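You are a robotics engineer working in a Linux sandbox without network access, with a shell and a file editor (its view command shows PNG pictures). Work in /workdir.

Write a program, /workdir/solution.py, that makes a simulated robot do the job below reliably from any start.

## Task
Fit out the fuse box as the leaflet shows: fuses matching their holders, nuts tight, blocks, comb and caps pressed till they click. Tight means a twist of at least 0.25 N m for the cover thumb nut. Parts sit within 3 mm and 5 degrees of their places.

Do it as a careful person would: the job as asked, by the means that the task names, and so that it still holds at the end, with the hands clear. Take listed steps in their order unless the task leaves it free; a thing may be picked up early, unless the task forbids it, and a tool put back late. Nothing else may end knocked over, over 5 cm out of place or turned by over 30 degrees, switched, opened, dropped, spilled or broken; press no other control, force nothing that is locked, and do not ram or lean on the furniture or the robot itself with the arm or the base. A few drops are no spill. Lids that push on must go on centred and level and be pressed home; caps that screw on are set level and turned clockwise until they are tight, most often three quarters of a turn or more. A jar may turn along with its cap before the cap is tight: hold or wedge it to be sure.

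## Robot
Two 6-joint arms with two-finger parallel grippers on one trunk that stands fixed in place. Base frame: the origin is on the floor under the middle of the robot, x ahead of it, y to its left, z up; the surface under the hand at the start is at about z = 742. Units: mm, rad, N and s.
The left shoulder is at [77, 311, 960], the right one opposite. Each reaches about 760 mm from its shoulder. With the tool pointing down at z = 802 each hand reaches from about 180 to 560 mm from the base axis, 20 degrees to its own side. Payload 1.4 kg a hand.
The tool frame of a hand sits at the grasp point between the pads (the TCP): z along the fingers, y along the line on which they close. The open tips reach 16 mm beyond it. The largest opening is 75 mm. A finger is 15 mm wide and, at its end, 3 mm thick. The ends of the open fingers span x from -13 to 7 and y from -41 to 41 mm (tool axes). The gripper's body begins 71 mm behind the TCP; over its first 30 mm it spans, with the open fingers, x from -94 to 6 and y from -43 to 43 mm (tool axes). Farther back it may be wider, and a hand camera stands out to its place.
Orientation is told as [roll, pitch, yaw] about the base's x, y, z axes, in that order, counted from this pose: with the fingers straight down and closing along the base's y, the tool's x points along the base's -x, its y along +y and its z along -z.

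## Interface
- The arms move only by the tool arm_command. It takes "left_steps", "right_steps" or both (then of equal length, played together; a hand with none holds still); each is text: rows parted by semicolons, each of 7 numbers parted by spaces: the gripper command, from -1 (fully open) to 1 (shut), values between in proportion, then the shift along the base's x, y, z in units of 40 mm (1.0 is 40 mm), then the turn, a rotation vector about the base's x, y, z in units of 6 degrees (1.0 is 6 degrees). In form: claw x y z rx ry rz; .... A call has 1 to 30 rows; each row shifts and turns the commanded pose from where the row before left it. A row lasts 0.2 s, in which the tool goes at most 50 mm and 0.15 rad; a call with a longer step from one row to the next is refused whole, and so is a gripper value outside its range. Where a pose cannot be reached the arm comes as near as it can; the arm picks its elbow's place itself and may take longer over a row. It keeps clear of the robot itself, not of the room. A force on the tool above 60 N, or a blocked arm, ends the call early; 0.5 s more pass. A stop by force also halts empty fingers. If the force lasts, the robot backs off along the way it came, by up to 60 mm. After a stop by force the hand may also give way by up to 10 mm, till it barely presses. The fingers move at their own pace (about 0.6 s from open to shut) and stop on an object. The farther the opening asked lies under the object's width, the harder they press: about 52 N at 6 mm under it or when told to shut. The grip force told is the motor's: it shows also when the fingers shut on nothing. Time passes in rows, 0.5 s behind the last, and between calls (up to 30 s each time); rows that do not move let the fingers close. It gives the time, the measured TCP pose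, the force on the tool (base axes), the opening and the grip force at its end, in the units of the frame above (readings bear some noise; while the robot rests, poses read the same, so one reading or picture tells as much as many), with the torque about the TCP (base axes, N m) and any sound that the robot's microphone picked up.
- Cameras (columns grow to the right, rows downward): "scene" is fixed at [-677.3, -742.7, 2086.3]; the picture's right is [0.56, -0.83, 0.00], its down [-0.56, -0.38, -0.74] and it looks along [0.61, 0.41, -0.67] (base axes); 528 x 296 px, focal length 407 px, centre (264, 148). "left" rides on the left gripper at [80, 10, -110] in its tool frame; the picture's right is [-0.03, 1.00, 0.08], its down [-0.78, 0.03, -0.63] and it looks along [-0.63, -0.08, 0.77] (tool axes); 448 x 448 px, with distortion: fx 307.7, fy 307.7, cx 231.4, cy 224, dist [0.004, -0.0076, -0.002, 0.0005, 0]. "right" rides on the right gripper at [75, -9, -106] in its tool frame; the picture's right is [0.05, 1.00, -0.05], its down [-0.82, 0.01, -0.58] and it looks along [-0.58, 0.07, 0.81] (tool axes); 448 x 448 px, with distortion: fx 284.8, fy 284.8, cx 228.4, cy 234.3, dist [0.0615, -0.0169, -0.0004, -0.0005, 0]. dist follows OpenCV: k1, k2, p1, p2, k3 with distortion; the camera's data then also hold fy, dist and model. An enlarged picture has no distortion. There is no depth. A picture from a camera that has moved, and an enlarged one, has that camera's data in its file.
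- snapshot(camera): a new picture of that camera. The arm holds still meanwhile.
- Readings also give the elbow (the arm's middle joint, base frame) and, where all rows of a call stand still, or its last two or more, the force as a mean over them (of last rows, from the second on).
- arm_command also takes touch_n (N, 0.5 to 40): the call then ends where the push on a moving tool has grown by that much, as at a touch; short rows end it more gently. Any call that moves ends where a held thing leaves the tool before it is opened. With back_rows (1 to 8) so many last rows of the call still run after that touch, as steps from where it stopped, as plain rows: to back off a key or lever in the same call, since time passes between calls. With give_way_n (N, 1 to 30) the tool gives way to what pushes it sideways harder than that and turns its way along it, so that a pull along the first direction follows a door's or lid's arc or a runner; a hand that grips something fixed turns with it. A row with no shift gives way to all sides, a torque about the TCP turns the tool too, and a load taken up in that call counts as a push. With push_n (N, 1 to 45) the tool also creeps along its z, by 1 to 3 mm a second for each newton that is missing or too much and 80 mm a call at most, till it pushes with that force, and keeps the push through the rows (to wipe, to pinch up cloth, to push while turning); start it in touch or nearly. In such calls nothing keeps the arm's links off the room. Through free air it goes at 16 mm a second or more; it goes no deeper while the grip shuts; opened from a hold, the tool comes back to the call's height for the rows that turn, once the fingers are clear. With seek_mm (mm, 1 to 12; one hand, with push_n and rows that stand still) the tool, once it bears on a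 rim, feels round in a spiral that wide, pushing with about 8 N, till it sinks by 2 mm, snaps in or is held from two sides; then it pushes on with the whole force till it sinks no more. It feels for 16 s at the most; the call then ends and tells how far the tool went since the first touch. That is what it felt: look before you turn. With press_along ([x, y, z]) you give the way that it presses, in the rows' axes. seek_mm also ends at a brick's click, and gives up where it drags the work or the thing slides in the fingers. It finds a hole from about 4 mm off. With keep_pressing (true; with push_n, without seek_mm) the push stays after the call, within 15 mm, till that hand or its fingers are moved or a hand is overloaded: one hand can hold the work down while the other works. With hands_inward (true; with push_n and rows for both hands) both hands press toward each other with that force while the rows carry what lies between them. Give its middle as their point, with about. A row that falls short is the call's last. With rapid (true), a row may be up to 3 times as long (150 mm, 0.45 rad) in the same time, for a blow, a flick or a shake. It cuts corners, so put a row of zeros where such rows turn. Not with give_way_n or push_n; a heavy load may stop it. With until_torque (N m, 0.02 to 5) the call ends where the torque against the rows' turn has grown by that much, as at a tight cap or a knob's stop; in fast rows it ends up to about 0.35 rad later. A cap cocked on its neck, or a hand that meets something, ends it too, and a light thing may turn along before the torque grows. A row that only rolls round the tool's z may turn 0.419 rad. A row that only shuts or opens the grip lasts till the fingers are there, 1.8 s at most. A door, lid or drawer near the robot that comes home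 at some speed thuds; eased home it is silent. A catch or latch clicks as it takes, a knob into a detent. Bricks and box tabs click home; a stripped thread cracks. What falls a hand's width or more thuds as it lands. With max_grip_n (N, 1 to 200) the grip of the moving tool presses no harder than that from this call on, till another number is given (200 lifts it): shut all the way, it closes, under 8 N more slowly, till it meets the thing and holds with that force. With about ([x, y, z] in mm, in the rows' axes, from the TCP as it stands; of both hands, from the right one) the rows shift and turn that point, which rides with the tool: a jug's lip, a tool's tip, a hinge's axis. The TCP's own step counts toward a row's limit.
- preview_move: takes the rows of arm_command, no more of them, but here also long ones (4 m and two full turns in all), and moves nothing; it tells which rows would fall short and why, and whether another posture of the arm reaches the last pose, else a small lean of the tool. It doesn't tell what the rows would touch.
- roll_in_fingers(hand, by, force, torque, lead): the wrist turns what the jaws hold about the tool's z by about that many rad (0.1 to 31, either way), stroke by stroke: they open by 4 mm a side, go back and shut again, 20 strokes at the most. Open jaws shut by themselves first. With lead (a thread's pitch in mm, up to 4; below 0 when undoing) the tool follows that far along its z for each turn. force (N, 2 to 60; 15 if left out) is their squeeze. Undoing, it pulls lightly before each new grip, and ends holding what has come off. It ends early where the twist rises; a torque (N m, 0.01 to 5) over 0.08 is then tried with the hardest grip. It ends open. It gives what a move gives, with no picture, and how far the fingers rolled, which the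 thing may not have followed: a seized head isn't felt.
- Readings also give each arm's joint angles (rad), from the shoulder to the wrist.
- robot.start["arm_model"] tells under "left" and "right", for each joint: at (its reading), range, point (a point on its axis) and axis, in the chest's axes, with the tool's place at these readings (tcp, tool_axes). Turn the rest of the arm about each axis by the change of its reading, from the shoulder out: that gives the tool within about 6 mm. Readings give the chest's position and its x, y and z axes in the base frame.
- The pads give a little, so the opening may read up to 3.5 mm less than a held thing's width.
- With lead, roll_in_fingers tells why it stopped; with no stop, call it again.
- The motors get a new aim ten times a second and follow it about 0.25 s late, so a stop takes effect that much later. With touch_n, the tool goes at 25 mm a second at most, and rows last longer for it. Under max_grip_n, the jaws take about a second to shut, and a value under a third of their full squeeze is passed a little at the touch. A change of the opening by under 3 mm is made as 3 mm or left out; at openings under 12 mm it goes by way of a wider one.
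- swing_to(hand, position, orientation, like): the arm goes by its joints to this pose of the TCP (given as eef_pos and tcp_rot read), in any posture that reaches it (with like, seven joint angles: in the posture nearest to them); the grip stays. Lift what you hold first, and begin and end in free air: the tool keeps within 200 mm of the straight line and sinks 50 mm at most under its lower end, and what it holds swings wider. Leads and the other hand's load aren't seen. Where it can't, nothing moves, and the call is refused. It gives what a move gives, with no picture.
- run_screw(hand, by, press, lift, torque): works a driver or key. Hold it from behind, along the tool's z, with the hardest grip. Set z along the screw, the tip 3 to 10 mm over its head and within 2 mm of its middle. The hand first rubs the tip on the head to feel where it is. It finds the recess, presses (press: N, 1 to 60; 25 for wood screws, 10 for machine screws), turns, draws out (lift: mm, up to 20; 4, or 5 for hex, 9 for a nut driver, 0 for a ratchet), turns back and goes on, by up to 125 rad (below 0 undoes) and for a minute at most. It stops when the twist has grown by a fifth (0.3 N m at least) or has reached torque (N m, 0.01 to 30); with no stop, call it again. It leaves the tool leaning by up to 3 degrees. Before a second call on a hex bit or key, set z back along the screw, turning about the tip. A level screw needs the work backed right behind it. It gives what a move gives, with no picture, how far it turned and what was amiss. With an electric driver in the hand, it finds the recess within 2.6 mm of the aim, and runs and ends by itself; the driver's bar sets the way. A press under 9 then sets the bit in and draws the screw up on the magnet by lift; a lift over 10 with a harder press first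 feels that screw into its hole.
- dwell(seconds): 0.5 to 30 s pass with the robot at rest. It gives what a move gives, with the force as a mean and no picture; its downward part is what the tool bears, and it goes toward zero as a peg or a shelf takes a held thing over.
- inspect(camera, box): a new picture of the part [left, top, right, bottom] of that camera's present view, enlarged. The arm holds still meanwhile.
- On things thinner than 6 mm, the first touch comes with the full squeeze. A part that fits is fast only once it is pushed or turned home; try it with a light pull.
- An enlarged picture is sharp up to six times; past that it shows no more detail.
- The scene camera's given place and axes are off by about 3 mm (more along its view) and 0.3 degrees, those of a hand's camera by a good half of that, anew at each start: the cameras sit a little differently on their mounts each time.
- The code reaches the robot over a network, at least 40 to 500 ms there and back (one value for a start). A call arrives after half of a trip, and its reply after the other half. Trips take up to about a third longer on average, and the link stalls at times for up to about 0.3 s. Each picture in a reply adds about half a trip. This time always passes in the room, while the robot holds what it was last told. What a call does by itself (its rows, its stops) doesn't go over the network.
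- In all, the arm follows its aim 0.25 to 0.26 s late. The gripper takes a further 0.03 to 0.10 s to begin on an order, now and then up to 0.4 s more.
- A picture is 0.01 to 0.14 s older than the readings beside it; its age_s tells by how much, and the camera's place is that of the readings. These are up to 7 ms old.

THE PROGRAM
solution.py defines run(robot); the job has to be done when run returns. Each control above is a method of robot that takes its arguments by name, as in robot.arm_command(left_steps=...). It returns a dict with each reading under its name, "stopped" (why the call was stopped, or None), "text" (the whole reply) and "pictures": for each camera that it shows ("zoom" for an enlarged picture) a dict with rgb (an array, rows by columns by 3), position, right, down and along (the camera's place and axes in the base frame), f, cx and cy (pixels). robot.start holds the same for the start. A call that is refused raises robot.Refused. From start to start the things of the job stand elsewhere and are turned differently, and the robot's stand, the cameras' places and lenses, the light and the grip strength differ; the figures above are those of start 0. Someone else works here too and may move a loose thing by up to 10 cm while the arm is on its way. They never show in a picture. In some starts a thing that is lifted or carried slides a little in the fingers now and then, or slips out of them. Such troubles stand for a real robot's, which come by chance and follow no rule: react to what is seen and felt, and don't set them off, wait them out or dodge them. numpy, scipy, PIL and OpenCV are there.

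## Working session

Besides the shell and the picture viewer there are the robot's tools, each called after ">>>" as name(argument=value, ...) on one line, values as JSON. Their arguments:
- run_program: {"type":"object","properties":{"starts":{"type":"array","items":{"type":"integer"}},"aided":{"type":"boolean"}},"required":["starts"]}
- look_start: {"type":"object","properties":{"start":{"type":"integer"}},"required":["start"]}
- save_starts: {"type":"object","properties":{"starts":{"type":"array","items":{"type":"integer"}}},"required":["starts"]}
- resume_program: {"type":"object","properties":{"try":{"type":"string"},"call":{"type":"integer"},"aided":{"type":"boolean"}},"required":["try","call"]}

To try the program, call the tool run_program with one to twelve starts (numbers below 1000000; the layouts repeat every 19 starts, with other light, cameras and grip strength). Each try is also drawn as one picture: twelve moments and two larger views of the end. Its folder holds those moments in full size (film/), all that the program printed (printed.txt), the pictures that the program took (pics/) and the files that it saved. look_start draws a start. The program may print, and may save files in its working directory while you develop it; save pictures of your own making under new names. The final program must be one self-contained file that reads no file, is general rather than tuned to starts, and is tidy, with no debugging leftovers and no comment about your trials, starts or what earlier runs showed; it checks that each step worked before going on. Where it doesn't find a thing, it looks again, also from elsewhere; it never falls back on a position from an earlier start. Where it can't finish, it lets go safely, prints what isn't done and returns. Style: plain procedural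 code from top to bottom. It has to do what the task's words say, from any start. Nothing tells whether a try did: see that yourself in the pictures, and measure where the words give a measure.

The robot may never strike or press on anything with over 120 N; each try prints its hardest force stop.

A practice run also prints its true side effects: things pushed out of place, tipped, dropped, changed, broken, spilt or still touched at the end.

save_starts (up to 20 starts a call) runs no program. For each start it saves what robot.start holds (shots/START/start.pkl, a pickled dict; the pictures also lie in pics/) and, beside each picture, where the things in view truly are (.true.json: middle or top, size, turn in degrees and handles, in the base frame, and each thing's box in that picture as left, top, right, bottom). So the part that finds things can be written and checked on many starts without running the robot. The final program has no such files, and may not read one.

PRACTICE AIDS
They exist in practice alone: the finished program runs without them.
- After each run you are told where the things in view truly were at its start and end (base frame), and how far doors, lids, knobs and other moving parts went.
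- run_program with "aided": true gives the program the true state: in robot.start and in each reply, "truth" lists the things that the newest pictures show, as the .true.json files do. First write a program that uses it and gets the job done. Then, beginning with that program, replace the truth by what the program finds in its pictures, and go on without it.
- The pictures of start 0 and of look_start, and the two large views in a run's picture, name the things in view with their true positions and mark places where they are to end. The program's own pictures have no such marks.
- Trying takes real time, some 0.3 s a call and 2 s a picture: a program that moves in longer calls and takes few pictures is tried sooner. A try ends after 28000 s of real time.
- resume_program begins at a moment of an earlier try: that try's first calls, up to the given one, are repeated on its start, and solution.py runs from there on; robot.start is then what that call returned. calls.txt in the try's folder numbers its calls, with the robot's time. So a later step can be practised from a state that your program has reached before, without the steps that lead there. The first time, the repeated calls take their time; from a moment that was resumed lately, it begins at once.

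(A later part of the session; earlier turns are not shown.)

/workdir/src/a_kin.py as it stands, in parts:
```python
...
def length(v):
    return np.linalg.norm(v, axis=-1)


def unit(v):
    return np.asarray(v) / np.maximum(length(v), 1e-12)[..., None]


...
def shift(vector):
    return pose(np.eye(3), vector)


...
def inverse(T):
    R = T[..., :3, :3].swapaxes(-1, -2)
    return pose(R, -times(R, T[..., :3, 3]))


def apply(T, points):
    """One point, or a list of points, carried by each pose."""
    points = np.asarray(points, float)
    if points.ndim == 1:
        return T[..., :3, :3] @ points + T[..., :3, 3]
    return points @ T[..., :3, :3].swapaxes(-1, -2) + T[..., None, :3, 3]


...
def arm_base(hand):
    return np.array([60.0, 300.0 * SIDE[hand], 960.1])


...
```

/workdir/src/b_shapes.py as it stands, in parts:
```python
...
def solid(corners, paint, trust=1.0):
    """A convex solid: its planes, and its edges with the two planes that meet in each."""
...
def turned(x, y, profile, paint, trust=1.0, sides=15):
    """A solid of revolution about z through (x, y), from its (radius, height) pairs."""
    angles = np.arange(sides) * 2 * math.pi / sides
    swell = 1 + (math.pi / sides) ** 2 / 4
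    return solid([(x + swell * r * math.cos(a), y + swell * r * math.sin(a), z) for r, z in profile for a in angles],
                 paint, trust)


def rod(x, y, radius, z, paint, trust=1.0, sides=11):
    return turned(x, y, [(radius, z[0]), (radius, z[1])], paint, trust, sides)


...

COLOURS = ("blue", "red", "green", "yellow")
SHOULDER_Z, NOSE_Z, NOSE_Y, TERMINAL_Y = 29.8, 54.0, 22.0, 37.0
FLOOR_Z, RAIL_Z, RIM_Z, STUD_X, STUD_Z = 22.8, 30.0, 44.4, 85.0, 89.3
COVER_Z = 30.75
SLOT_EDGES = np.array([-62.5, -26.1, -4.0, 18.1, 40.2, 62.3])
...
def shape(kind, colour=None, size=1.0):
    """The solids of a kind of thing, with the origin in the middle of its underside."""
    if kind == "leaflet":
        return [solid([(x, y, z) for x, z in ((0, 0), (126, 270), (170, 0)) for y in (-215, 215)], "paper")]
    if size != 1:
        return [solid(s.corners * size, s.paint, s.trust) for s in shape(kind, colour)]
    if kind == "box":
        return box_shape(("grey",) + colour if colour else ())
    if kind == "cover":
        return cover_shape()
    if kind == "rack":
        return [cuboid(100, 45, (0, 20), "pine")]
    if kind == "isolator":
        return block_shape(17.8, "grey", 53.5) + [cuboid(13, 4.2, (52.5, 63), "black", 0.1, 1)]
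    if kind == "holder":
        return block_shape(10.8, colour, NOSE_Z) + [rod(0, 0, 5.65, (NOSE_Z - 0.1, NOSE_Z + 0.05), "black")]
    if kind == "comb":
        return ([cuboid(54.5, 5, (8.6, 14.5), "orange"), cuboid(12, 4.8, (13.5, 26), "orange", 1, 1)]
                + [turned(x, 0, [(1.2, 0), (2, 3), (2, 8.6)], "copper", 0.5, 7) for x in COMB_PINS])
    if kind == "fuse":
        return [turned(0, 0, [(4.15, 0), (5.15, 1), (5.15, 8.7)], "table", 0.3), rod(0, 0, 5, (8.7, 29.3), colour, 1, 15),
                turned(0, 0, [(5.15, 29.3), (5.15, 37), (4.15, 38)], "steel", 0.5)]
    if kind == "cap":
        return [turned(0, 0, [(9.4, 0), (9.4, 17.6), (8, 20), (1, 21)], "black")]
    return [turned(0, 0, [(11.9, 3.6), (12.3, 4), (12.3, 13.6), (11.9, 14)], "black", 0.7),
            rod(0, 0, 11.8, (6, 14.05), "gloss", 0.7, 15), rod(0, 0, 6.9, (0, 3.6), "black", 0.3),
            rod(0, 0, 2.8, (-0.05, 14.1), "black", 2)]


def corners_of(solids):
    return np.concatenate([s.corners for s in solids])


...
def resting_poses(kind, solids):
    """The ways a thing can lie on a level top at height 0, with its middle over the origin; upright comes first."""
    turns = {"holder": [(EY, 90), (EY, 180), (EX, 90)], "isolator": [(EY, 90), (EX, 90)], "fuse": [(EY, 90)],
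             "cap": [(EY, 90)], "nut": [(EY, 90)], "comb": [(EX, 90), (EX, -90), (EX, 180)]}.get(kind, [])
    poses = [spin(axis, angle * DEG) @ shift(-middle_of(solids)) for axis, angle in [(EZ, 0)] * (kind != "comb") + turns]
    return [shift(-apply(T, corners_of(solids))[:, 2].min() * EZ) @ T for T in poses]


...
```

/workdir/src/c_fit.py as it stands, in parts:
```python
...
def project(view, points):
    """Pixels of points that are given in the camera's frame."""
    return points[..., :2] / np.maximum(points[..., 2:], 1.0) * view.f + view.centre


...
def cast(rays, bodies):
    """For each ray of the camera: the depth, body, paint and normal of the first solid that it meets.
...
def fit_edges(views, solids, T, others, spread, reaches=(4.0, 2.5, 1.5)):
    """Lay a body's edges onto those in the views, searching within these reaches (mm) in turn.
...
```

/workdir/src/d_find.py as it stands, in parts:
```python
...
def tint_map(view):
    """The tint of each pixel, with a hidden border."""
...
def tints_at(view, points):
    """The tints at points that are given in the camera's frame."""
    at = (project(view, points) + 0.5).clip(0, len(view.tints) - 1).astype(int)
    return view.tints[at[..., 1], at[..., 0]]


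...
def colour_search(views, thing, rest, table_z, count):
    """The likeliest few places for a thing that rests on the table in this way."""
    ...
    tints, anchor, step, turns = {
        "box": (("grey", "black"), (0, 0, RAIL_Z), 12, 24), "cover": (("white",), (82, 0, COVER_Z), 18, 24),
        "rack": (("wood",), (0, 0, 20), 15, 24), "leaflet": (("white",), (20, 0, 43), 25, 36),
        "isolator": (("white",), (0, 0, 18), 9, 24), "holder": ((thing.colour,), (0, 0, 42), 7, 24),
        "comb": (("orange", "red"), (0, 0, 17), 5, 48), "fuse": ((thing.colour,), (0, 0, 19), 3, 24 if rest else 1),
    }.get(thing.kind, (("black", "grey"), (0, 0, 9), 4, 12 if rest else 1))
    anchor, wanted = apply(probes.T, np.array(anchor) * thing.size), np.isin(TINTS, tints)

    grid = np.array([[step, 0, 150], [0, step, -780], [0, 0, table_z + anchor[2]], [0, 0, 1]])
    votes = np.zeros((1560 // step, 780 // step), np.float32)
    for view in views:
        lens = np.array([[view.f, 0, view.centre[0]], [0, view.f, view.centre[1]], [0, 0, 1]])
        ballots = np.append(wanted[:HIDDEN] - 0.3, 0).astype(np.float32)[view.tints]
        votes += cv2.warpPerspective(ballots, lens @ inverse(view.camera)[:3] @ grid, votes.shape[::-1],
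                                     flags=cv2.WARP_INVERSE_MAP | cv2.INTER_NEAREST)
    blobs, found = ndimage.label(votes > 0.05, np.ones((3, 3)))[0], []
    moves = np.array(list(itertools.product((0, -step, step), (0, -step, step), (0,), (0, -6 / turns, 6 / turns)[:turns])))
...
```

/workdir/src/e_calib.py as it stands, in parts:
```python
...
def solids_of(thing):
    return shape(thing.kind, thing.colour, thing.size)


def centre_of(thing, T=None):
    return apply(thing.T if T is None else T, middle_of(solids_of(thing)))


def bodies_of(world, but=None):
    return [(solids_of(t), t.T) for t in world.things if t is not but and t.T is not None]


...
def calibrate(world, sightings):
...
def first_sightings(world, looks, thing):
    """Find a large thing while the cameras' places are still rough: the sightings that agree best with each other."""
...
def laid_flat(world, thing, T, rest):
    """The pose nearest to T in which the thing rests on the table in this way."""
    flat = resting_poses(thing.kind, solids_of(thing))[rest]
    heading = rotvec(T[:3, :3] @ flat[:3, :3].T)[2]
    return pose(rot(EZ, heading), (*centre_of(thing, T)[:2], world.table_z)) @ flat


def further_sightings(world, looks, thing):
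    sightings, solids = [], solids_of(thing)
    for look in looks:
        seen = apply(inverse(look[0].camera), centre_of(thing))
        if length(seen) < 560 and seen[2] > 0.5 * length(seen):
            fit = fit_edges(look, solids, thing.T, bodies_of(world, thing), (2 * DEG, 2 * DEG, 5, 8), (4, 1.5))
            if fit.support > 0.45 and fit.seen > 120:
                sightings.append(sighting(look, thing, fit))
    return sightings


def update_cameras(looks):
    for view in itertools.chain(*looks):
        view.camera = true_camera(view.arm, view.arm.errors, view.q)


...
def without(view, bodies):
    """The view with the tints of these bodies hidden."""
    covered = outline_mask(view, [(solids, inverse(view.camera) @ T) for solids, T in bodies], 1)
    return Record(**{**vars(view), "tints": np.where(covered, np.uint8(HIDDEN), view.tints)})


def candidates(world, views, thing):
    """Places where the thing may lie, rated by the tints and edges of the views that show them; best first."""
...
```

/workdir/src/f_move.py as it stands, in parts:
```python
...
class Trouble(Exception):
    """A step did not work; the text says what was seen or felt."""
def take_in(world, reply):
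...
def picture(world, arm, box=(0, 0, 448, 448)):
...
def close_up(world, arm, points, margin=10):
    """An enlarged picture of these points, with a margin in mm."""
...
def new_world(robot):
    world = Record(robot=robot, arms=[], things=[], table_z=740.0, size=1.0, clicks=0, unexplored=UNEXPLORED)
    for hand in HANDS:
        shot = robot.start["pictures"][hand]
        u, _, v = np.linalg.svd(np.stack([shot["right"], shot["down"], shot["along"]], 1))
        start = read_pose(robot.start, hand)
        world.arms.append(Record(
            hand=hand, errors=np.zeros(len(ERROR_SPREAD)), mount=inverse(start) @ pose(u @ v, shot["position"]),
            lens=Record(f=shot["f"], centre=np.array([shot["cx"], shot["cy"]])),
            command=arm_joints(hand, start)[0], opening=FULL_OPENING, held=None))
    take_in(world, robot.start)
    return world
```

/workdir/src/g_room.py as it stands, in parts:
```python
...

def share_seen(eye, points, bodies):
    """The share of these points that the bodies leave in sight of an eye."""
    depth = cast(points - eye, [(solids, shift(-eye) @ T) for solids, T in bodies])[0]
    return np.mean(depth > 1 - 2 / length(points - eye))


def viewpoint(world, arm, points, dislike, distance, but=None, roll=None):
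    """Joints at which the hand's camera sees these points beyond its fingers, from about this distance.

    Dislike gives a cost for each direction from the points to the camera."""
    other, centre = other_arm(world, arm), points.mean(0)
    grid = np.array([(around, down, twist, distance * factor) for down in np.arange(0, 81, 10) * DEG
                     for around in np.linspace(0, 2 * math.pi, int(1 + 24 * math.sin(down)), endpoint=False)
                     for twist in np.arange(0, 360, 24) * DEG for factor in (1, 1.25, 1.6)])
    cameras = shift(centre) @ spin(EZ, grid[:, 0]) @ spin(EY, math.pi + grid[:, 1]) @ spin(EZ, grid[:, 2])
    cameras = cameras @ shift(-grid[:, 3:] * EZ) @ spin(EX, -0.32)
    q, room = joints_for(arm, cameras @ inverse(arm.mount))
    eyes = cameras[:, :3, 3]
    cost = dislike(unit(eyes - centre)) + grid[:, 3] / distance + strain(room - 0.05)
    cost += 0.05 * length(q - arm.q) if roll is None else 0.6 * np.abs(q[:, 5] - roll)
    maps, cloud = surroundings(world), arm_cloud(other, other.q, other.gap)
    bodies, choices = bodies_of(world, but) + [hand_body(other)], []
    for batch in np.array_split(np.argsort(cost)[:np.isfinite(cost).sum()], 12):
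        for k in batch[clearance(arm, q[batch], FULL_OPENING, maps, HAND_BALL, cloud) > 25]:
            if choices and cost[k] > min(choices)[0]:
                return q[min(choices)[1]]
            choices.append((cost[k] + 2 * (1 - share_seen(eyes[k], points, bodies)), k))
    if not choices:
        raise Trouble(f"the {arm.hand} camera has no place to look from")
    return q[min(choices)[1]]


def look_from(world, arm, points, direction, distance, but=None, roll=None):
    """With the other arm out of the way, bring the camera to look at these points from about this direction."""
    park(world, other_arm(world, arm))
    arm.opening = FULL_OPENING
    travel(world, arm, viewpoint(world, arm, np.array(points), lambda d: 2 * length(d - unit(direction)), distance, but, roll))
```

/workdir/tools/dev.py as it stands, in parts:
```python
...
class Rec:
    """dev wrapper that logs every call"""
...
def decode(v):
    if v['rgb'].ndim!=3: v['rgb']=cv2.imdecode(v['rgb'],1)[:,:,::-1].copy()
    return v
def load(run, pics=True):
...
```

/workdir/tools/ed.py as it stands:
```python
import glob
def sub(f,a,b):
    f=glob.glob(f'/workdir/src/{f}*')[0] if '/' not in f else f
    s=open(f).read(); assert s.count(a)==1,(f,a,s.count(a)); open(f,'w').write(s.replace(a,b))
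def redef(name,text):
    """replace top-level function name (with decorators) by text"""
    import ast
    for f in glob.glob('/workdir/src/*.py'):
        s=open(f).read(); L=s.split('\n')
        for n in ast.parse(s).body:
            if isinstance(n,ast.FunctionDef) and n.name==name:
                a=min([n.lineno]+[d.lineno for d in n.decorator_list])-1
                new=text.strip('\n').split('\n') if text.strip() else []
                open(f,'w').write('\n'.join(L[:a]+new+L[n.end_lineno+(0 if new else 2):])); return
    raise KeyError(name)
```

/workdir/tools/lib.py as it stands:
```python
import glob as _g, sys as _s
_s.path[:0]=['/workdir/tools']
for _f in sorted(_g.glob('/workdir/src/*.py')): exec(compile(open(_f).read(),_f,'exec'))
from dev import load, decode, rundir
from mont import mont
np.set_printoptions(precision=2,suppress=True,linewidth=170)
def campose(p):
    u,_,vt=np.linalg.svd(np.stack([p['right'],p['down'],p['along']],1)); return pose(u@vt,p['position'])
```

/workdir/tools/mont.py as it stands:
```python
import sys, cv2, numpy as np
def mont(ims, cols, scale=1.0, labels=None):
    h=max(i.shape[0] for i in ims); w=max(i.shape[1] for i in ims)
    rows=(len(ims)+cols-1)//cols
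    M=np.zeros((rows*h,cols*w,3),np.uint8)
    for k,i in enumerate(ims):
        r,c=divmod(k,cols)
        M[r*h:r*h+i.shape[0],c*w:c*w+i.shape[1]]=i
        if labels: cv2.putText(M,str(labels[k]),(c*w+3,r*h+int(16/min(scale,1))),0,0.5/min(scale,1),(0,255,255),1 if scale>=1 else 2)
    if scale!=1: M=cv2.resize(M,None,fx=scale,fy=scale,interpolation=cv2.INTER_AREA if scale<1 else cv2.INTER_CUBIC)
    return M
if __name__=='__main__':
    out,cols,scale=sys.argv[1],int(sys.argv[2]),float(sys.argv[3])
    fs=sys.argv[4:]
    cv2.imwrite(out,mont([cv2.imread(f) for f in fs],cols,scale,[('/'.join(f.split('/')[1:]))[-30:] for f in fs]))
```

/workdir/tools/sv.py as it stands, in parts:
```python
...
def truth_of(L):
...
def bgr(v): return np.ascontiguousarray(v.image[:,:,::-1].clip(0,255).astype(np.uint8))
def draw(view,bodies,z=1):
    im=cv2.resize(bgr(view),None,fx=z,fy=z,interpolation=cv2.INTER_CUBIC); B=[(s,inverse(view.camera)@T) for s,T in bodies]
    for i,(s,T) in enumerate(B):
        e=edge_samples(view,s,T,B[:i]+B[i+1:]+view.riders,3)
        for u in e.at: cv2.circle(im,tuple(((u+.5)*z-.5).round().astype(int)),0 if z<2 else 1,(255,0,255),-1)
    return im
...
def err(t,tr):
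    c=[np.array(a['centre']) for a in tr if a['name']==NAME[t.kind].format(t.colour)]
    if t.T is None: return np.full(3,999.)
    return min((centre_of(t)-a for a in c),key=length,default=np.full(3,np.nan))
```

```bash
cd /workdir && cat > src/h_survey.py <<'E'


# ---------------------------------------------------------------------------
# Looking the table over
# ---------------------------------------------------------------------------
BLOCKS = ("isolator", "holder")
# Where each hand looks, on its own side, and with how much roll (degrees)
SURVEY_SPOTS = ((270, 630, -30), (500, 630, -60), (720, 600, -30), (740, 390, 0), (740, 190, -20), (740, 0, 40),
                (540, -20, 90), (520, 200, 30), (500, 420, -20), (280, 440, 30), (270, 220, 0), (270, 0, -30))
# From which sides each hand looks at the box to learn its errors: direction, distance and roll
BOX_TOUR = (((-1, 0.2, 0.5), 260, 0), ((-0.4, 1, 0.7), 220, -70), ((-0.4, 0, 1), 220, 80), ((-0.6, 0.3, 1), 220, 0))


def shoulder_side(arm, spot):
    """The direction from which an arm sees a spot with ease."""
    return unit(arm_base(arm.hand) - np.multiply(spot, (1, 1, 0)))


def nearest_arm(world, spot):
    return world.arms[int(spot[1] < 0)]


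def overview(world, arm, spot, roll=None):
    look_from(world, arm, [spot], shoulder_side(arm, spot), 360, roll=roll)
    return [picture(world, arm, box) for box in ((0, 0, 448, 448), (0, 0, 256, 256), (192, 0, 448, 256))]


def balance_white(arm, views):
    pixels = np.concatenate([v.image[::4, ::4].reshape(-1, 3) for v in views if v.arm is arm])
    pixels = pixels[pixels.max(1) < 245]
    pixels = pixels[pixels.min(1) >= np.percentile(pixels.min(1), 92)]
    arm.gains = 1 / np.median(pixels / pixels.mean(1, keepdims=True), 0).astype(np.float32)


def confirm(world, thing, guess, looks):
    """Have a close look at a place where the thing may lie, and note it down if it does."""
    solids, centre = solids_of(thing), centre_of(thing, guess.T)
    arm = nearest_arm(world, centre)
    direction = shoulder_side(arm, centre) + 0.7 * guess.T[:3, 2] * (thing.kind in BLOCKS and guess.rest > 0)
    corners = apply(guess.T, corners_of(solids))
    look_from(world, arm, corners, direction, 260)
    looks.append([close_up(world, arm, corners)])
    spread, others = (0.2 * DEG, 5 * DEG, 5, 1), bodies_of(world)
    fit = fit_edges(looks[-1], solids, guess.T, others, spread, (6, 3, 1.5, 1))
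    log(thing, 'confirm', guess.rest, guess.colour, guess.support, fit.support, centre)
    if fit.support > 0.5:
        thing.T, thing.rest = laid_flat(world, thing, fit.T, guess.rest), guess.rest


def find_in(world, things, views, looks):
    """Find these things in the views, the larger ones first."""
    for _, alike in itertools.groupby(things, lambda t: (t.kind, t.colour)):
        missing = [t for t in alike if t.T is None]
        if not missing:
            continue
        guesses = [g for g in candidates(world, [without(v, bodies_of(world)) for v in views], missing[0]) if g.score > 0.15]
        for guess in guesses[:3 + 2 * len(missing)]:
            taken = any(length(centre_of(missing[0], guess.T) - centre_of(t)) < 15 for t in world.things if t.T is not None)
            if missing[0].kind in ("leaflet", "rack"):
                missing[0].T = guess.T
            elif not taken:
                confirm(world, missing[0], guess, looks)
            missing = [t for t in missing if t.T is None]
            if not missing:
                break


def recalibrate(world, looks):
    things = [t for t in world.things if t.T is not None and t.kind not in ("leaflet", "rack")]
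    for _ in range(2):
        e = calibrate(world, [s for thing in things for s in further_sightings(world, looks, thing)])
        update_cameras(looks)
        log(None, 'calibrated', len(e), np.percentile(e, [50, 90]), 1000 * world.size, world.table_z)


def survey(world):
    looks = [overview(world, arm, (x, y * SIDE[arm.hand], world.table_z), roll * SIDE[arm.hand] * DEG)
             for arm in world.arms for x, y, roll in SURVEY_SPOTS]
    views = list(itertools.chain(*looks))
    for arm in world.arms:
        balance_white(arm, views)
    for view in views:
        view.tints = tint_map(view)
    large = [t for t in world.things if t.kind in BLOCKS + ("box", "cover")]
    calibrate(world, [s for thing in large for s in first_sightings(world, looks, thing)])
    update_cameras(looks)
    recalibrate(world, looks)
    for thing in large[1:]:
        thing.T = None
    find_in(world, world.things, views, looks)
    corners = apply(world.box.T, corners_of(solids_of(world.box)[1:]))
    halves = [corners[side * corners_of(solids_of(world.box)[1:])[:, 0] > 0] for side in (-1, 1)]
    for arm in world.arms[::-1]:
        for (x, y, z), distance, roll in BOX_TOUR:
            look_from(world, arm, corners, (x, y * SIDE[arm.hand], z), distance, world.box, roll * SIDE[arm.hand] * DEG)
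            looks.append([close_up(world, arm, half) for half in halves])
    recalibrate(world, looks)
    return looks
E
python3 - <<'E'
import sys; sys.path[:0]=['/workdir/tools']
from ed import *
sub('f_',"    take_in(world, robot.start)\n","""    kit = ([("box", None), ("cover", None), ("leaflet", None), ("rack", None)] + [("holder", c) for c in COLOURS]
           + [("isolator", None), ("comb", None)] + [("fuse", c) for c in COLOURS] + [("cap", None)] * 4 + [("nut", None)] * 2)
    world.things = [Record(kind=kind, colour=colour, size=1.0, T=None, rest=0, seat=None, number=k)
                    for k, (kind, colour) in enumerate(kit)]
    world.box = world.things[0]
    take_in(world, robot.start)
""")
sub('e_',"fit.seen > 120","fit.seen > 50")
E
cat >> tools/lib.py <<'E'
import time as _time
def _fmt(x):
    if isinstance(x,(float,np.floating)): return f'{x:.2f}'.replace('0.','.',1) if abs(x)<1 else f'{x:.1f}'
    if isinstance(x,np.ndarray): return '['+' '.join(f'{v:.0f}' if abs(v)>30 else f'{v:.1f}' for v in x.ravel())+']'
    return str(x)
def log(thing,*a):
    print(f'{_time.process_time():.0f}s', '' if thing is None else (thing.colour[0] if isinstance(thing.colour,str) else '')+thing.kind[:4],*map(_fmt,a),file=LOG[0],flush=True)
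LOG=[_s.stdout]
E
cat >> tools/dev.py <<'E'
class Replay:
    """feeds logged replies back: arm calls return the last reading before the next picture"""
    class Refused(Exception): pass
    def __init__(s,run,first=0): s.L=load(run,False); s.start=s.L[0][3]; s.k=first
    def inspect(s,**kw):
        s.k+=1
        while s.L[s.k][1]!='inspect': s.k+=1
        assert s.L[s.k][2]['camera']==kw['camera']
        return {'pictures':{'zoom':decode(dict(s.L[s.k][3]['pictures']['zoom']))}}
    def arm_command(s,**kw):
        k=s.k+1
        while k<len(s.L) and s.L[k][1]!='inspect': k+=1
        while 'left_eef_pos' not in s.L[k-1][3]: k-=1
        return s.L[k-1][3]
E
cat > solution.py <<'E'
import sys,os; sys.path[:0]=['/workdir/tools']
from sv import *
from dev import Rec
def run(robot):
    cv2.setNumThreads(1); LOG[0]=open('log.txt','w')
    w=new_world(Rec(robot)); looks=survey(w); w.n=w.robot.n; w.robot=None
    for v in itertools.chain(*looks): v.image=cv2.imencode('.jpg',v.image,[cv2.IMWRITE_JPEG_QUALITY,97,cv2.IMWRITE_JPEG_SAMPLING_FACTOR,cv2.IMWRITE_JPEG_SAMPLING_FACTOR_444])[1]; v.tints=None
    pickle.dump((w,looks),open('survey.pkl','wb'))
    tr=truth_of(load('.',False)); E=np.array([err(t,tr) for t in w.things]); m=np.nanmedian(E,0); log(None,m,length(E-m)); print(w.size,m,length(E-m).round().tolist(),time.process_time())
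E
```

```text
(no output)
```

>>> run_program(starts=[100,101], aided=true)

```text
start 100: the program ran to its end; ended at 332 s after 174 calls; force stops 0; side effects: none; picture: runs/019_start100/film.png
truly, at the start (base frame, mm): blue cartridge fuse middle [733.0, 16.0, 757.0], turned -9.0 degrees; red cartridge fuse middle [492.0, 129.0, 757.0], turned -172.0 degrees; green cartridge fuse middle [456.0, 78.0, 757.0], turned -96.0 degrees; yellow cartridge fuse middle [394.0, 99.0, 757.0], turned 77.0 degrees; fuse box cover middle [668.0, -246.0, 761.0], turned -89.0 degrees; blue fuse holder middle [413.0, -9.0, 749.0], turned 0.0 degrees; fuse cap middle [393.0, -211.0, 749.0], turned -148.0 degrees; red fuse holder middle [552.0, 258.0, 765.0], turned -40.0 degrees; fuse cap middle [579.0, -382.0, 749.0], turned 7.0 degrees; green fuse holder middle [575.0, 362.0, 749.0], turned 9.0 degrees; fuse cap middle [527.0, -289.0, 749.0], turned 71.0 degrees; yellow fuse holder middle [382.0, 236.0, 749.0], turned 22.0 degrees; fuse cap middle [416.0, -132.0, 749.0], turned 152.0 degrees; isolator block middle [441.0, 401.0, 756.0], turned 136.0 degrees; busbar comb middle [785.0, 381.0, 744.0], turned 86.0 degrees; cover thumb nut middle [714.0, -407.0, 745.0], turned -53.0 degrees
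truly, at the end (base frame, mm): blue cartridge fuse middle [733.0, 16.0, 757.0], turned -9.0 degrees; red cartridge fuse middle [492.0, 129.0, 757.0], turned -172.0 degrees; green cartridge fuse middle [456.0, 78.0, 757.0], turned -96.0 degrees; yellow cartridge fuse middle [394.0, 99.0, 757.0], turned 77.0 degrees; fuse box cover middle [668.0, -246.0, 761.0], turned -89.0 degrees; blue fuse holder middle [413.0, -9.0, 749.0], turned 0.0 degrees; fuse cap middle [393.0, -211.0, 749.0], turned -148.0 degrees; red fuse holder middle [552.0, 258.0, 765.0], turned -40.0 degrees; fuse cap middle [579.0, -382.0, 749.0], turned 7.0 degrees; green fuse holder middle [575.0, 362.0, 749.0], turned 9.0 degrees; fuse cap middle [527.0, -289.0, 749.0], turned 71.0 degrees; yellow fuse holder middle [382.0, 236.0, 749.0], turned 22.0 degrees; fuse cap middle [416.0, -132.0, 749.0], turned 152.0 degrees; isolator block middle [441.0, 401.0, 756.0], turned 136.0 degrees; busbar comb middle [785.0, 381.0, 744.0], turned 86.0 degrees; cover thumb nut middle [714.0, -407.0, 745.0], turned -53.0 degrees
0.9847 [-4.61  1.48  1.2 ] [nan, 0.0, nan, nan, 1.0, 0.0, 0.0, 1.0, 1.0, 1.0, 4.0, 1731.0, 1731.0, 1.0, 1.0, 1.0, 1.0, 1731.0, 313.0, 6.0] 35.77970511

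start 101: the program ran to its end; ended at 317 s after 169 calls; force stops 0; side effects: none; picture: runs/019_start101/film.png
truly, at the start (base frame, mm): red cartridge fuse middle [638.0, 451.0, 758.0], turned -80.0 degrees; green cartridge fuse middle [482.0, 462.0, 758.0], turned -132.0 degrees; yellow cartridge fuse middle [316.0, 428.0, 758.0], turned -157.0 degrees; fuse box cover middle [547.0, -213.0, 761.0], turned -83.0 degrees; blue fuse holder middle [407.0, 320.0, 749.0], turned -101.0 degrees; fuse cap middle [382.0, -352.0, 749.0], turned 175.0 degrees; red fuse holder middle [364.0, -6.0, 749.0], turned -11.0 degrees; fuse cap middle [407.0, -193.0, 749.0], turned -40.0 degrees; green fuse holder middle [287.0, 322.0, 749.0], turned -173.0 degrees; fuse cap middle [341.0, -150.0, 749.0], turned 174.0 degrees; yellow fuse holder middle [624.0, 502.0, 749.0], turned -89.0 degrees; fuse cap middle [690.0, -429.0, 749.0], turned 179.0 degrees; isolator block middle [360.0, 192.0, 770.0], turned -83.0 degrees; busbar comb middle [415.0, 411.0, 744.0], turned -179.0 degrees; cover thumb nut middle [660.0, -97.0, 746.0], turned -155.0 degrees; cover thumb nut middle [719.0, -309.0, 746.0], turned 145.0 degrees
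truly, at the end (base frame, mm): blue cartridge fuse middle [673.0, 128.0, 758.0], turned -53.0 degrees; red cartridge fuse middle [638.0, 451.0, 758.0], turned -80.0 degrees; green cartridge fuse middle [482.0, 462.0, 758.0], turned -132.0 degrees; yellow cartridge fuse middle [316.0, 428.0, 758.0], turned -157.0 degrees; fuse box cover middle [547.0, -213.0, 761.0], turned -83.0 degrees; blue fuse holder middle [407.0, 320.0, 749.0], turned -101.0 degrees; fuse cap middle [382.0, -352.0, 749.0], turned 175.0 degrees; red fuse holder middle [364.0, -6.0, 749.0], turned -11.0 degrees; fuse cap middle [407.0, -193.0, 749.0], turned -40.0 degrees; green fuse holder middle [287.0, 322.0, 749.0], turned -173.0 degrees; fuse cap middle [341.0, -150.0, 749.0], turned 174.0 degrees; yellow fuse holder middle [624.0, 502.0, 749.0], turned -89.0 degrees; fuse cap middle [690.0, -429.0, 749.0], turned 179.0 degrees; isolator block middle [360.0, 192.0, 770.0], turned -83.0 degrees; busbar comb middle [415.0, 411.0, 744.0], turned -179.0 degrees; cover thumb nut middle [660.0, -97.0, 746.0], turned -155.0 degrees
1.0001 [14.74  3.16 -1.92] [nan, 1.0, nan, nan, 1.0, 1.0, 2.0, 0.0, 1.0, 2.0, 1721.0, 1721.0, 1721.0, 1.0, 1.0, 2.0, 2.0, 2.0, 1.0, 1.0] 35.220466071
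```

```bash
cd /workdir && cat runs/019_start100/log.txt; echo; grep -v "hold\|cap" runs/019_start101/log.txt
```

```text
13s  calibrated 41 [0.7 1.7] 987.0 737.5
14s  calibrated 43 [0.8 1.8] 985.6 738.7
14s cove confirm 0 .62 .83 .87 [662 -245 762]
15s bhold confirm 1 .97 .82 .80 [407 -7.7 750]
16s rhold confirm 0 .73 .85 .90 [546 260 765]
17s ghold confirm 1 .79 .78 .87 [569 364 750]
17s yhold confirm 1 .85 .94 .91 [377 237 750]
18s isol confirm 1 .85 .84 .70 [435 403 756]
19s comb confirm 0 .85 .85 .85 [779 381 744]
20s bfuse confirm 0 .70 .41 .60 [729 17.7 757]
20s rfuse confirm 0 .79 .54 .48 [488 131 757]
21s gfuse confirm 0 .79 .59 .46 [450 80 757]
21s yfuse confirm 0 .87 .65 .65 [388 100 757]
25s cap confirm 0 .87 .90 .88 [575 -381 749]
25s cap confirm 0 .86 .85 .97 [389 -211 749]
25s cap confirm 0 .73 .71 .98 [411 -131 749]
25s cap confirm 1 .80 .68 .40 [707 -405 748]
25s cap confirm 0 .83 .63 .42 [708 -405 749]
26s cap confirm 0 .78 .45 .22 [146 442 749]
26s cap confirm 1 .83 .42 .42 [709 -406 748]
26s cap confirm 1 .83 .38 .09 [145 442 748]
30s nut confirm 0 .90 .75 .72 [509 -166 746]
30s nut confirm 1 .84 .43 .31 [705 -405 751]
30s nut confirm 1 .85 .38 .52 [707 -405 751]
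33s  calibrated 104 [1.0 2.2] 985.2 739.3
36s  calibrated 107 [1.0 2.2] 984.7 739.6
36s  [-4.6 1.5 1.2] [nan 0.4 nan nan 0.6 0.5 0.2 0.6 0.9 0.9 4.4 1731 1731 1.0 1.5 1.2 0.9 1731 313 5.6]

14s  calibrated 34 [0.9 2.0] 998.1 737.9
14s  calibrated 40 [0.9 1.9] 997.3 738.7
15s cove confirm 0 .70 .85 .89 [560 -210 763]
19s isol confirm 0 .73 .72 .78 [373 195 770]
20s comb confirm 0 .92 .51 .83 [427 415 744]
20s bfuse confirm 0 .70 .50 .45 [685 132 758]
21s rfuse confirm 0 .72 .41 .48 [649 454 758]
21s gfuse confirm 0 .83 .27 .49 [494 466 758]
21s gfuse confirm 1 .61 .28 .29 [318 -663 744]
22s gfuse confirm 1 .57 .25 .04 [346 -689 744]
22s gfuse confirm 0 .45 .24 .00 [364 -701 758]
22s yfuse confirm 0 .85 .62 .57 [329 432 758]
30s nut confirm 0 .78 .84 .86 [734 -306 746]
30s nut confirm 0 .90 .79 .87 [674 -94 745]
33s  calibrated 99 [0.8 2.0] 999.9 736.7
35s  calibrated 101 [0.9 2.0] 1000.1 736.6
35s  [14.7 3.2 -1.9] [nan 1.2 nan nan 1.3 1.3 1.9 0.3 1.3 1.9 1721 1721 1721 1.4 0.5 1.9 1.9 2.1 1.4 1.4]
```

```bash
cd /workdir && cat >> tools/sv.py <<'E'
def surveyed(d,tints=False):
    w,looks=pickle.load(open(d+'/survey.pkl','rb'))
    for v in itertools.chain(*looks):
        v.image=cv2.imdecode(v.image,1)
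        if tints: v.tints=tint_map(v)
    return w,looks
E
cat > /tmp/t6.py <<'E'
import sys; sys.path[:0]=['/workdir/tools']
from sv import *
ims=[]
for d,ks in (('runs/019_start100',(1,2,4,5,7,8,9,10,15,16,19)),('runs/019_start101',(5,7,8,9))):
    w,looks=surveyed(d)
    for k in ks: ims.append(draw(looks[24+k][0],bodies_of(w)) if k>6 else bgr(looks[24+k][0]))
cv2.imwrite('/tmp/m.png',mont(ims,5,.7))
E
python3 /tmp/t6.py
```

```text
(no output)
```

View /tmp/m.png

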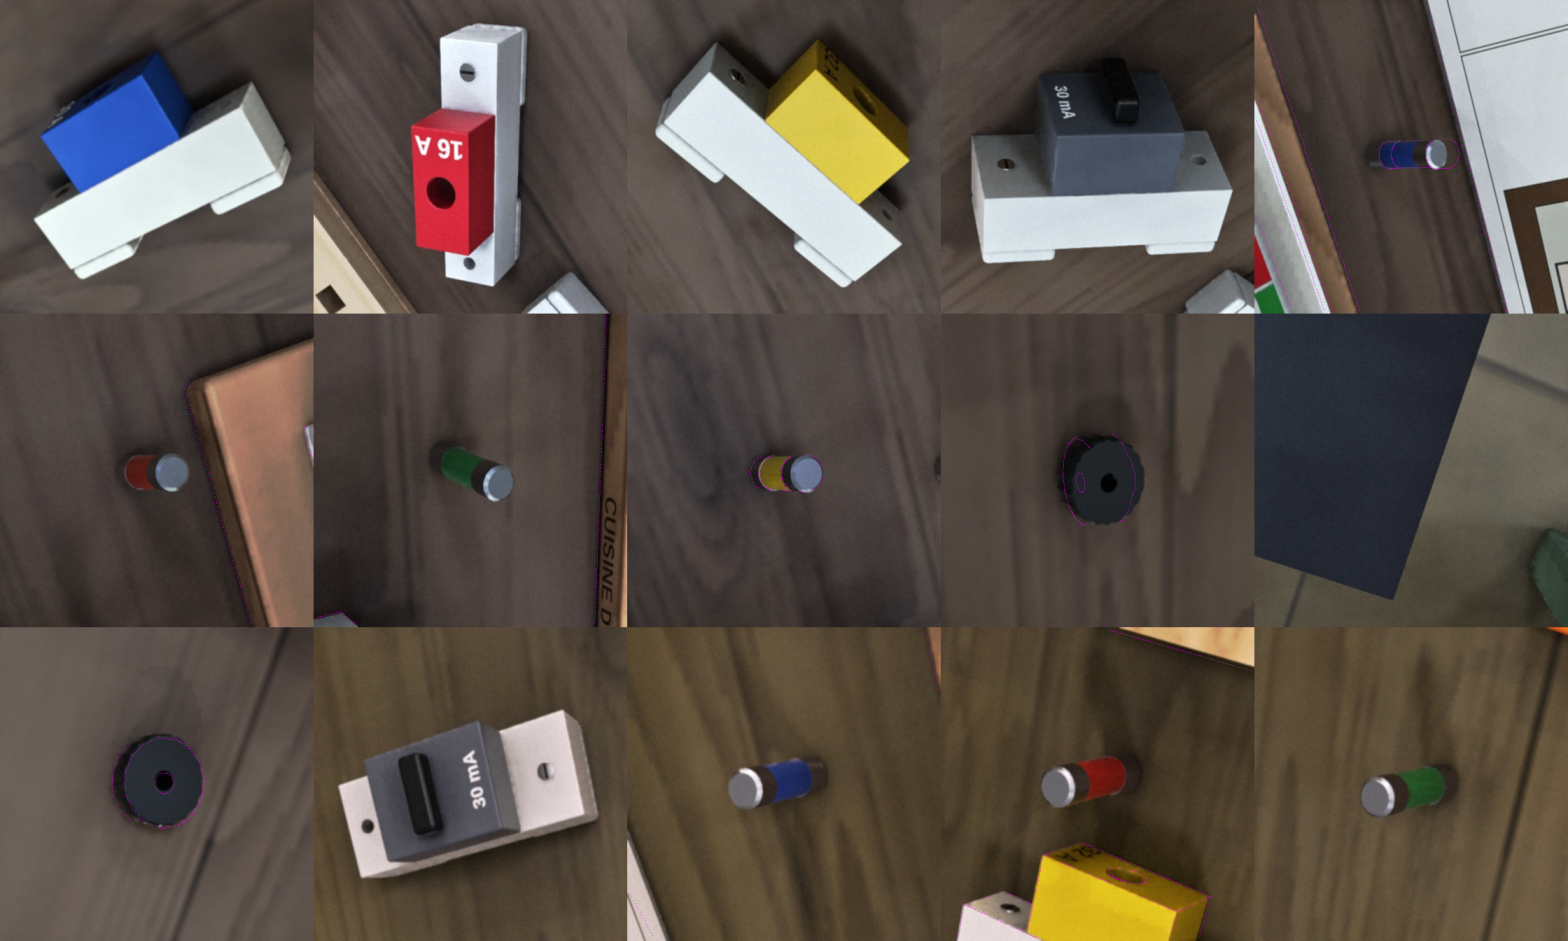

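```bash
cd /workdir && cat > /tmp/t7.py <<'E'
import sys; sys.path[:0]=['/workdir/tools']
from sv import *
import lib
D=[]
for d,ks in (('runs/019_start100',(7,8,9,10)),('runs/019_start101',(7,8,9,13))):
    w,looks=surveyed(d); tr=truth_of(load(d,False)); m=np.nanmedian([err(t,tr) for t in w.things],0)
    for k,c in zip(ks,COLOURS):
        p=[a['centre'] for a in tr if a['name']==c+' cartridge fuse'][0]+m; D.append((w,looks[24+k],c,shift((p[0],p[1],w.table_z))))
def fuse(c,s,r,a,b,R,ch):
    S=[rod(0,0,R,(0,a),'table',0,15),rod(0,0,r,(a,b),c,1,15),rod(0,0,R,(b,38-ch),'table',0,15),turned(0,0,[(R,38-ch),(R-ch,38)],'steel')]
    return [solid(x.corners*s,x.paint,x.trust) for x in S]
for P in [(5,8.7,29.3,5,1),(5,8,30,5,1),(5,9,29,5,1),(5,9,29,5,.7),(4.8,9,29,5,.7),(5,9,29,5.15,.7),(5,9.5,28.5,5,.7)]:
    o=[];ims=[];zz=[]
    for w,l,c,T in D:
        S=fuse(c,w.size,*P); f=fit_edges(l,S,T,[],(.2*DEG,5*DEG,5,1),(6,3,1.5,1)); o.append(f.support); ims.append(draw(l[0],[(S,f.T)])[124:324,124:324]); g=fit_edges(l,S,f.T,[],(.2*DEG,5*DEG,30,30),(1,1)); zz.append(g.T[2,3]-w.table_z)
    print(P,np.round(o,2),np.round(zz))
cv2.imwrite('/tmp/m.png',mont(ims,4,1.6))
E
python3 /tmp/t7.py
```

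```text
(5, 8.7, 29.3, 5, 1) [0.82 0.77 0.87 0.93 0.71 0.85 0.84 0.9 ] [ 2.  8.  1. -2. -0. -3. -1. -4.]
(5, 8, 30, 5, 1) [0.73 0.73 0.79 0.9  0.61 0.73 0.75 0.87] [-4.  9. -1. -4. -5. -5. -3. -5.]
(5, 9, 29, 5, 1) [0.83 0.8  0.87 0.92 0.72 0.88 0.84 0.9 ] [ 4.  7. -0. -1.  2. -3. -1. -4.]
(5, 9, 29, 5, 0.7) [0.84 0.79 0.87 0.91 0.72 0.85 0.82 0.88] [ 2.  5. -1. -3. -0. -5. -3. -5.]
(4.8, 9, 29, 5, 0.7) [0.88 0.79 0.86 0.92 0.79 0.91 0.83 0.91] [ 4.  8.  1. -0.  3. -2. -0. -2.]
(5, 9, 29, 5.15, 0.7) [0.87 0.87 0.85 0.87 0.77 0.85 0.79 0.82] [  1.   1.  -2.  -6.  -2.  -7.  -5. -10.]
(5, 9.5, 28.5, 5, 0.7) [0.77 0.79 0.81 0.87 0.68 0.83 0.76 0.85] [ 5.  6.  2. -2.  2. -3. -1. -4.]
```

View /tmp/m.png

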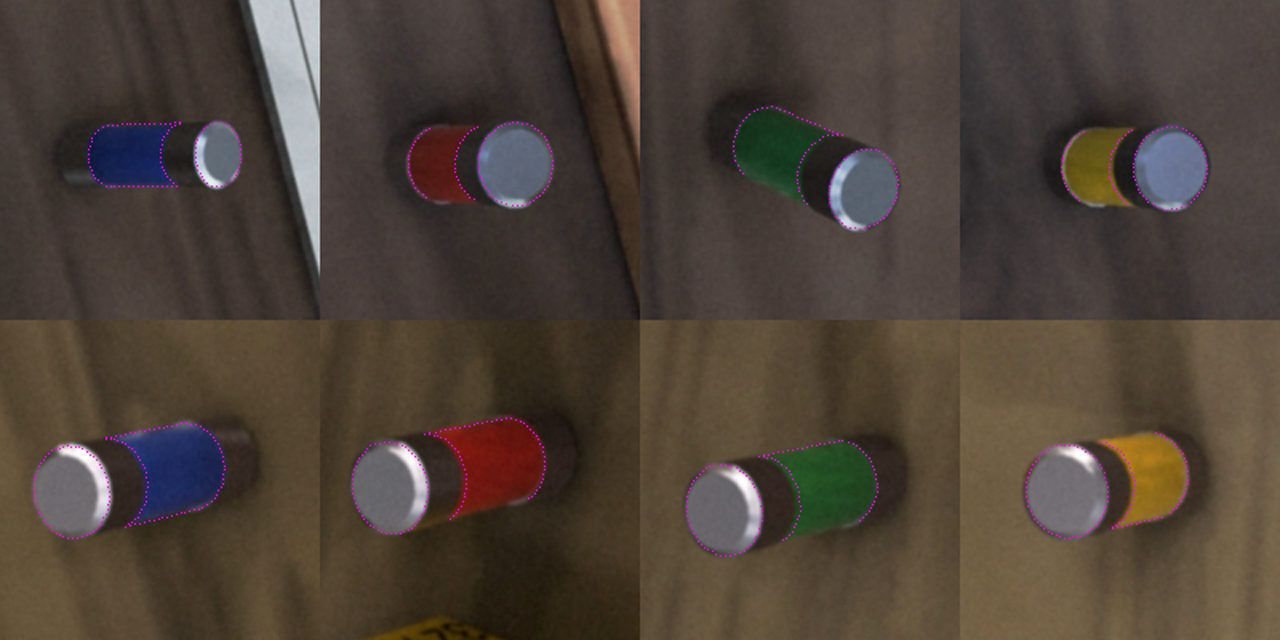

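```bash
cd /workdir && python3 - <<'E'
import sys; sys.path[:0]=['/workdir/tools']
from ed import *
s=open('src/b_shapes.py').read()
a=s.index('        return [turned(0, 0, [(4.15, 0)'); b=s.index('    if kind == "cap"')
s=s[:a]+'''        return [rod(0, 0, 5, (0, 9), "table", 0), rod(0, 0, 4.8, (9, 29), colour, 1, 15),
                rod(0, 0, 5, (29, 37.2), "table", 0, 15), turned(0, 0, [(5, 37.2), (4.2, 38)], "steel")]
'''+s[b:]
open('src/b_shapes.py','w').write(s)
sub('b_','''"cap": [(EY, 90)], "nut": [(EY, 90)], "comb": [(EX, 90), (EX, -90), (EX, 180)]}.get(kind, [])''','''"cap": [(EY, 90), (EY, 180)], "nut": [(EY, 90), (EY, 180)],
             "comb": [(EX, 90), (EX, -90), (EX, 180)]}.get(kind, [])''')
redef('candidates','''
def candidates(world, views, thing, upright):
    """Places where the thing may lie, rated by the tints and edges of the views that show them; best first."""
    solids, found = solids_of(thing), []
    views = [without(view, bodies_of(world)) for view in views]
    for rest in range(1 if upright else len(resting_poses(thing.kind, solids))):
        found += colour_search(views, thing, rest, world.table_z, 12 if upright else 3)
    for guess in found:
        reaches = (25, 12, 6) if thing.kind == "leaflet" else (5, 2.5, 1.5)
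        fit = fit_edges(guess.views[:4], solids, guess.T, bodies_of(world), (0.2 * DEG, 5 * DEG, 5, 0.3), reaches)
        guess.T, guess.support, guess.score = fit.T, fit.support, fit.support * math.sqrt(guess.colour)
    return sorted((f for f in found if f.score > 0.15), key=lambda f: -f.score)
''')
sub('d_','[[step, 0, 150]','[[step, 0, 170]')
redef('confirm','''
def read_label(world, thing, views):
    """A block looks the same from both ends but for its print. Turn its pose round if that shows at the wrong end."""
    patch = thing.size * np.array(list(itertools.product(range(-8, 9), range(-19, -10), [NOSE_Z])))
    for view in views:
        eye, ends = view.camera[:3, 3], [apply(T, patch) for T in (thing.T, thing.T @ HALF_TURN)]
        hiding = bodies_of(world) + [(solids, view.camera @ T) for solids, T in view.riders]
        shown = np.all([in_sight(eye, points, hiding) for points in ends], 0)
        at = project(view, apply(inverse(view.camera), ends))[:, shown].astype(np.float32)
        if shown.mean() > 0.4 and 0 < at.min() < at.max() < len(view.image) and unit(eye - ends[0][0]) @ thing.T[:3, 2] > 0.15:
            printed, plain = length(cv2.remap(view.image, at[..., 0], at[..., 1], cv2.INTER_LINEAR).std(1)) + 1
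            log(thing, 'label', printed, plain, shown.mean())
            if max(printed, plain) > 2 * min(printed, plain):
                thing.T, thing.ends_known = thing.T if printed > plain else thing.T @ HALF_TURN, True


def read_strips(box, views):
    """The coloured strips on the box's floor tell which way round it stands and where each holder goes."""
    points = box.size * np.array([[(a + t * (b - a), y, FLOOR_Z) for t in (0.2, 0.5, 0.8) for y in (-51, 51)]
                                  for a, b in zip(SLOT_EDGES[1:], SLOT_EDGES[2:])])
    readings = []
    for T in (box.T, box.T @ HALF_TURN):
        tints = np.concatenate([tints_at(view, apply(inverse(view.camera) @ T, points)) for view in views], 1)
        readings += [(sum((row == TINTS.index(colour)).sum() for row, colour in zip(tints, order)), order, T)
                     for order in itertools.permutations(COLOURS)]
    _, box.colour, box.T = max(readings, key=lambda reading: reading[0])
    log(box, box.colour, sorted(int(r[0]) for r in readings)[-3:])


def confirm(world, thing, guess):
    """Have a close look at a place where the thing may lie, and note it down if it does."""
    solids, centre = solids_of(thing), centre_of(thing, guess.T)
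    arm, corners = nearest_arm(world, centre), apply(guess.T, corners_of(solids))
    look_from(world, arm, corners, shoulder_side(arm, centre) + 0.9 * guess.T[:3, 2] * (thing.kind in BLOCKS), 260)
    look = [close_up(world, arm, corners)]
    fit = fit_edges(look, solids, guess.T, bodies_of(world), (0.2 * DEG, 5 * DEG, 5, 1), (6, 3, 1.5, 1))
    log(thing, 'confirm', guess.rest, guess.colour, guess.support, fit.support, centre)
    if fit.support > 0.55:
        thing.T, thing.rest, thing.ends_known = laid_flat(world, thing, fit.T, guess.rest), guess.rest, False
        if thing.kind in BLOCKS:
            read_label(world, thing, look)
    return look
''')
redef('find_in','''
def find_in(world, views, thorough):
    """Find the missing things in these views, the larger ones first. Returns the close looks that it took."""
    looks = []
    for (kind, _), alike in itertools.groupby([t for t in world.things if t.T is None], lambda t: (t.kind, t.colour)):
        missing, tries = list(alike), 3
        for guess in candidates(world, views, missing[0], kind in ROUND and not thorough):
            centre = centre_of(missing[0], guess.T)
            if kind in ("leaflet", "rack"):
                missing[0].T = guess.T
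                log(missing[0], guess.colour, guess.support, centre)
            elif all(length(centre - centre_of(t)) > 15 for t in world.things if t.T is not None):
                looks.append(confirm(world, missing[0], guess))
                tries -= missing[0].T is None
            missing = [t for t in missing if t.T is None]
            if not missing or not tries:
                break
    return looks


def search(world, near):
    """Look for the missing things: first round the given place, then all over the table."""
    places = [(x, y * side) for x, y, _ in SURVEY_SPOTS for side in (-1, 1)]
    ring = [near[:2] + step for step in np.array([(0, 0), (0, 110), (0, -110), (-110, 0), (110, 0)])]
    views = []
    for k, place in enumerate(ring + sorted(places, key=lambda p: length(p - near[:2]))):
        if all(t.T is not None for t in world.things):
            return
        spot = np.append(np.clip(place, (270, -650), (760, 650)), world.table_z)
        views = views[-3:] + with_tints(overview(world, nearest_arm(world, spot), spot, EZ, (-1) ** k))
        find_in(world, views, False)
        find_in(world, views, True)
    if any(t.T is None for t in world.things):
        raise Trouble("not found: " + ", ".join(name_of(t) for t in world.things if t.T is None))
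''')
redef('overview','''
def overview(world, arm, spot, direction, roll):
    look_from(world, arm, [spot], direction, 360, roll=roll)
    return [picture(world, arm, box) for box in ((0, 0, 448, 448), (0, 0, 256, 256), (192, 0, 448, 256))]


def with_tints(views):
    for view in views:
        view.tints = tint_map(view)
    return views
''')
redef('survey','''
def survey(world):
    """Find everything on the table, and learn on the way how the arms' readings err."""
    box, looks = world.box, []
    for arm, (x, y, roll) in itertools.product(world.arms, SURVEY_SPOTS):
        spot = (x, y * SIDE[arm.hand], world.table_z)
        looks.append(overview(world, arm, spot, shoulder_side(arm, spot), roll * SIDE[arm.hand] * DEG))
    views = list(itertools.chain(*looks))
    for arm in world.arms:
        balance_white(arm, views)
    with_tints(views)
    large = [t for t in world.things if t.kind in BLOCKS + ("box", "cover")]
    calibrate(world, [s for thing in large for s in first_sightings(world, looks, thing)])
    update_cameras(looks)
    recalibrate(world, looks)
    for thing in large[1:]:
        thing.T = None
    looks += find_in(world, views, False)
    search(world, np.array([680, 0]))
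    world.unexplored = []
    read_strips(box, views)
    corners = corners_of(solids_of(box)[1:])
    for arm, ((x, y, z), distance, roll) in itertools.product(world.arms[::-1], BOX_TOUR):
        look_from(world, arm, apply(box.T, corners), (x, y * SIDE[arm.hand], z), distance, box, roll * SIDE[arm.hand] * DEG)
        looks.append([close_up(world, arm, apply(box.T, corners[side * corners[:, 0] > 0])) for side in (-1, 1)])
    recalibrate(world, looks)
    return looks
''')
redef('share_seen','''
def in_sight(eye, points, bodies):
    """Which of these points the bodies leave in sight of an eye."""
    depth = cast(points - eye, [(solids, shift(-eye) @ T) for solids, T in bodies])[0]
    return depth > 1 - 2 / length(points - eye)
''')
sub('g_','(1 - share_seen(eyes[k], points, bodies))','(1 - in_sight(eyes[k], points, bodies).mean())')
sub('h_','BLOCKS = ("isolator", "holder")\n','')
sub('b_','COLOURS = ("blue", "red", "green", "yellow")\n','COLOURS = ("blue", "red", "green", "yellow")\nBLOCKS, ROUND = ("isolator", "holder"), ("fuse", "cap", "nut")\n')
sub('e_','def centre_of(','''def name_of(thing):
    return f"{thing.colour} {thing.kind}" if thing.colour in COLOURS else thing.kind


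def centre_of(''')
sub('/workdir/solution.py',"w=new_world(Rec(robot)); looks=survey(w)","w=new_world(Rec(robot)); looks=survey(w)")
sub('/workdir/solution.py',"length(E-m).round().tolist(),time.process_time()","np.nanmax(length(E-m)).round(1),round(time.process_time())")
E
cat > /tmp/t8.py <<'E'
import sys; sys.path[:0]=['/workdir/tools']
from sv import *
for d in ('runs/019_start100','runs/019_start101'):
    w,looks=surveyed(d,True); read_strips(w.box,list(itertools.chain(*looks[:24])))
    for k in range(5): t=w.things[4+k]; read_label(w,t,looks[25+k])
E
python3 /tmp/t8.py; free -m | head -2
```

```text
2s box ('blue', 'red', 'green', 'yellow') [105, 118, 207]
2s bhold label 15.6 36.9 1.0
2s rhold label 4.3 118.3 1.0
2s yhold label 23.6 23.7 1.0
2s isol label 10.0 77.5 1.0
3s box ('blue', 'red', 'green', 'yellow') [82, 87, 156]
3s bhold label 15.6 110.3 1.0
3s rhold label 14.4 49.0 1.0
3s ghold label 5.0 52.7 1.0
3s yhold label 21.1 28.9 1.0
3s isol label 88.2 13.8 1.0
               total        used        free      shared  buff/cache   available
Mem:            3984         407        3477          13         321        3577
```

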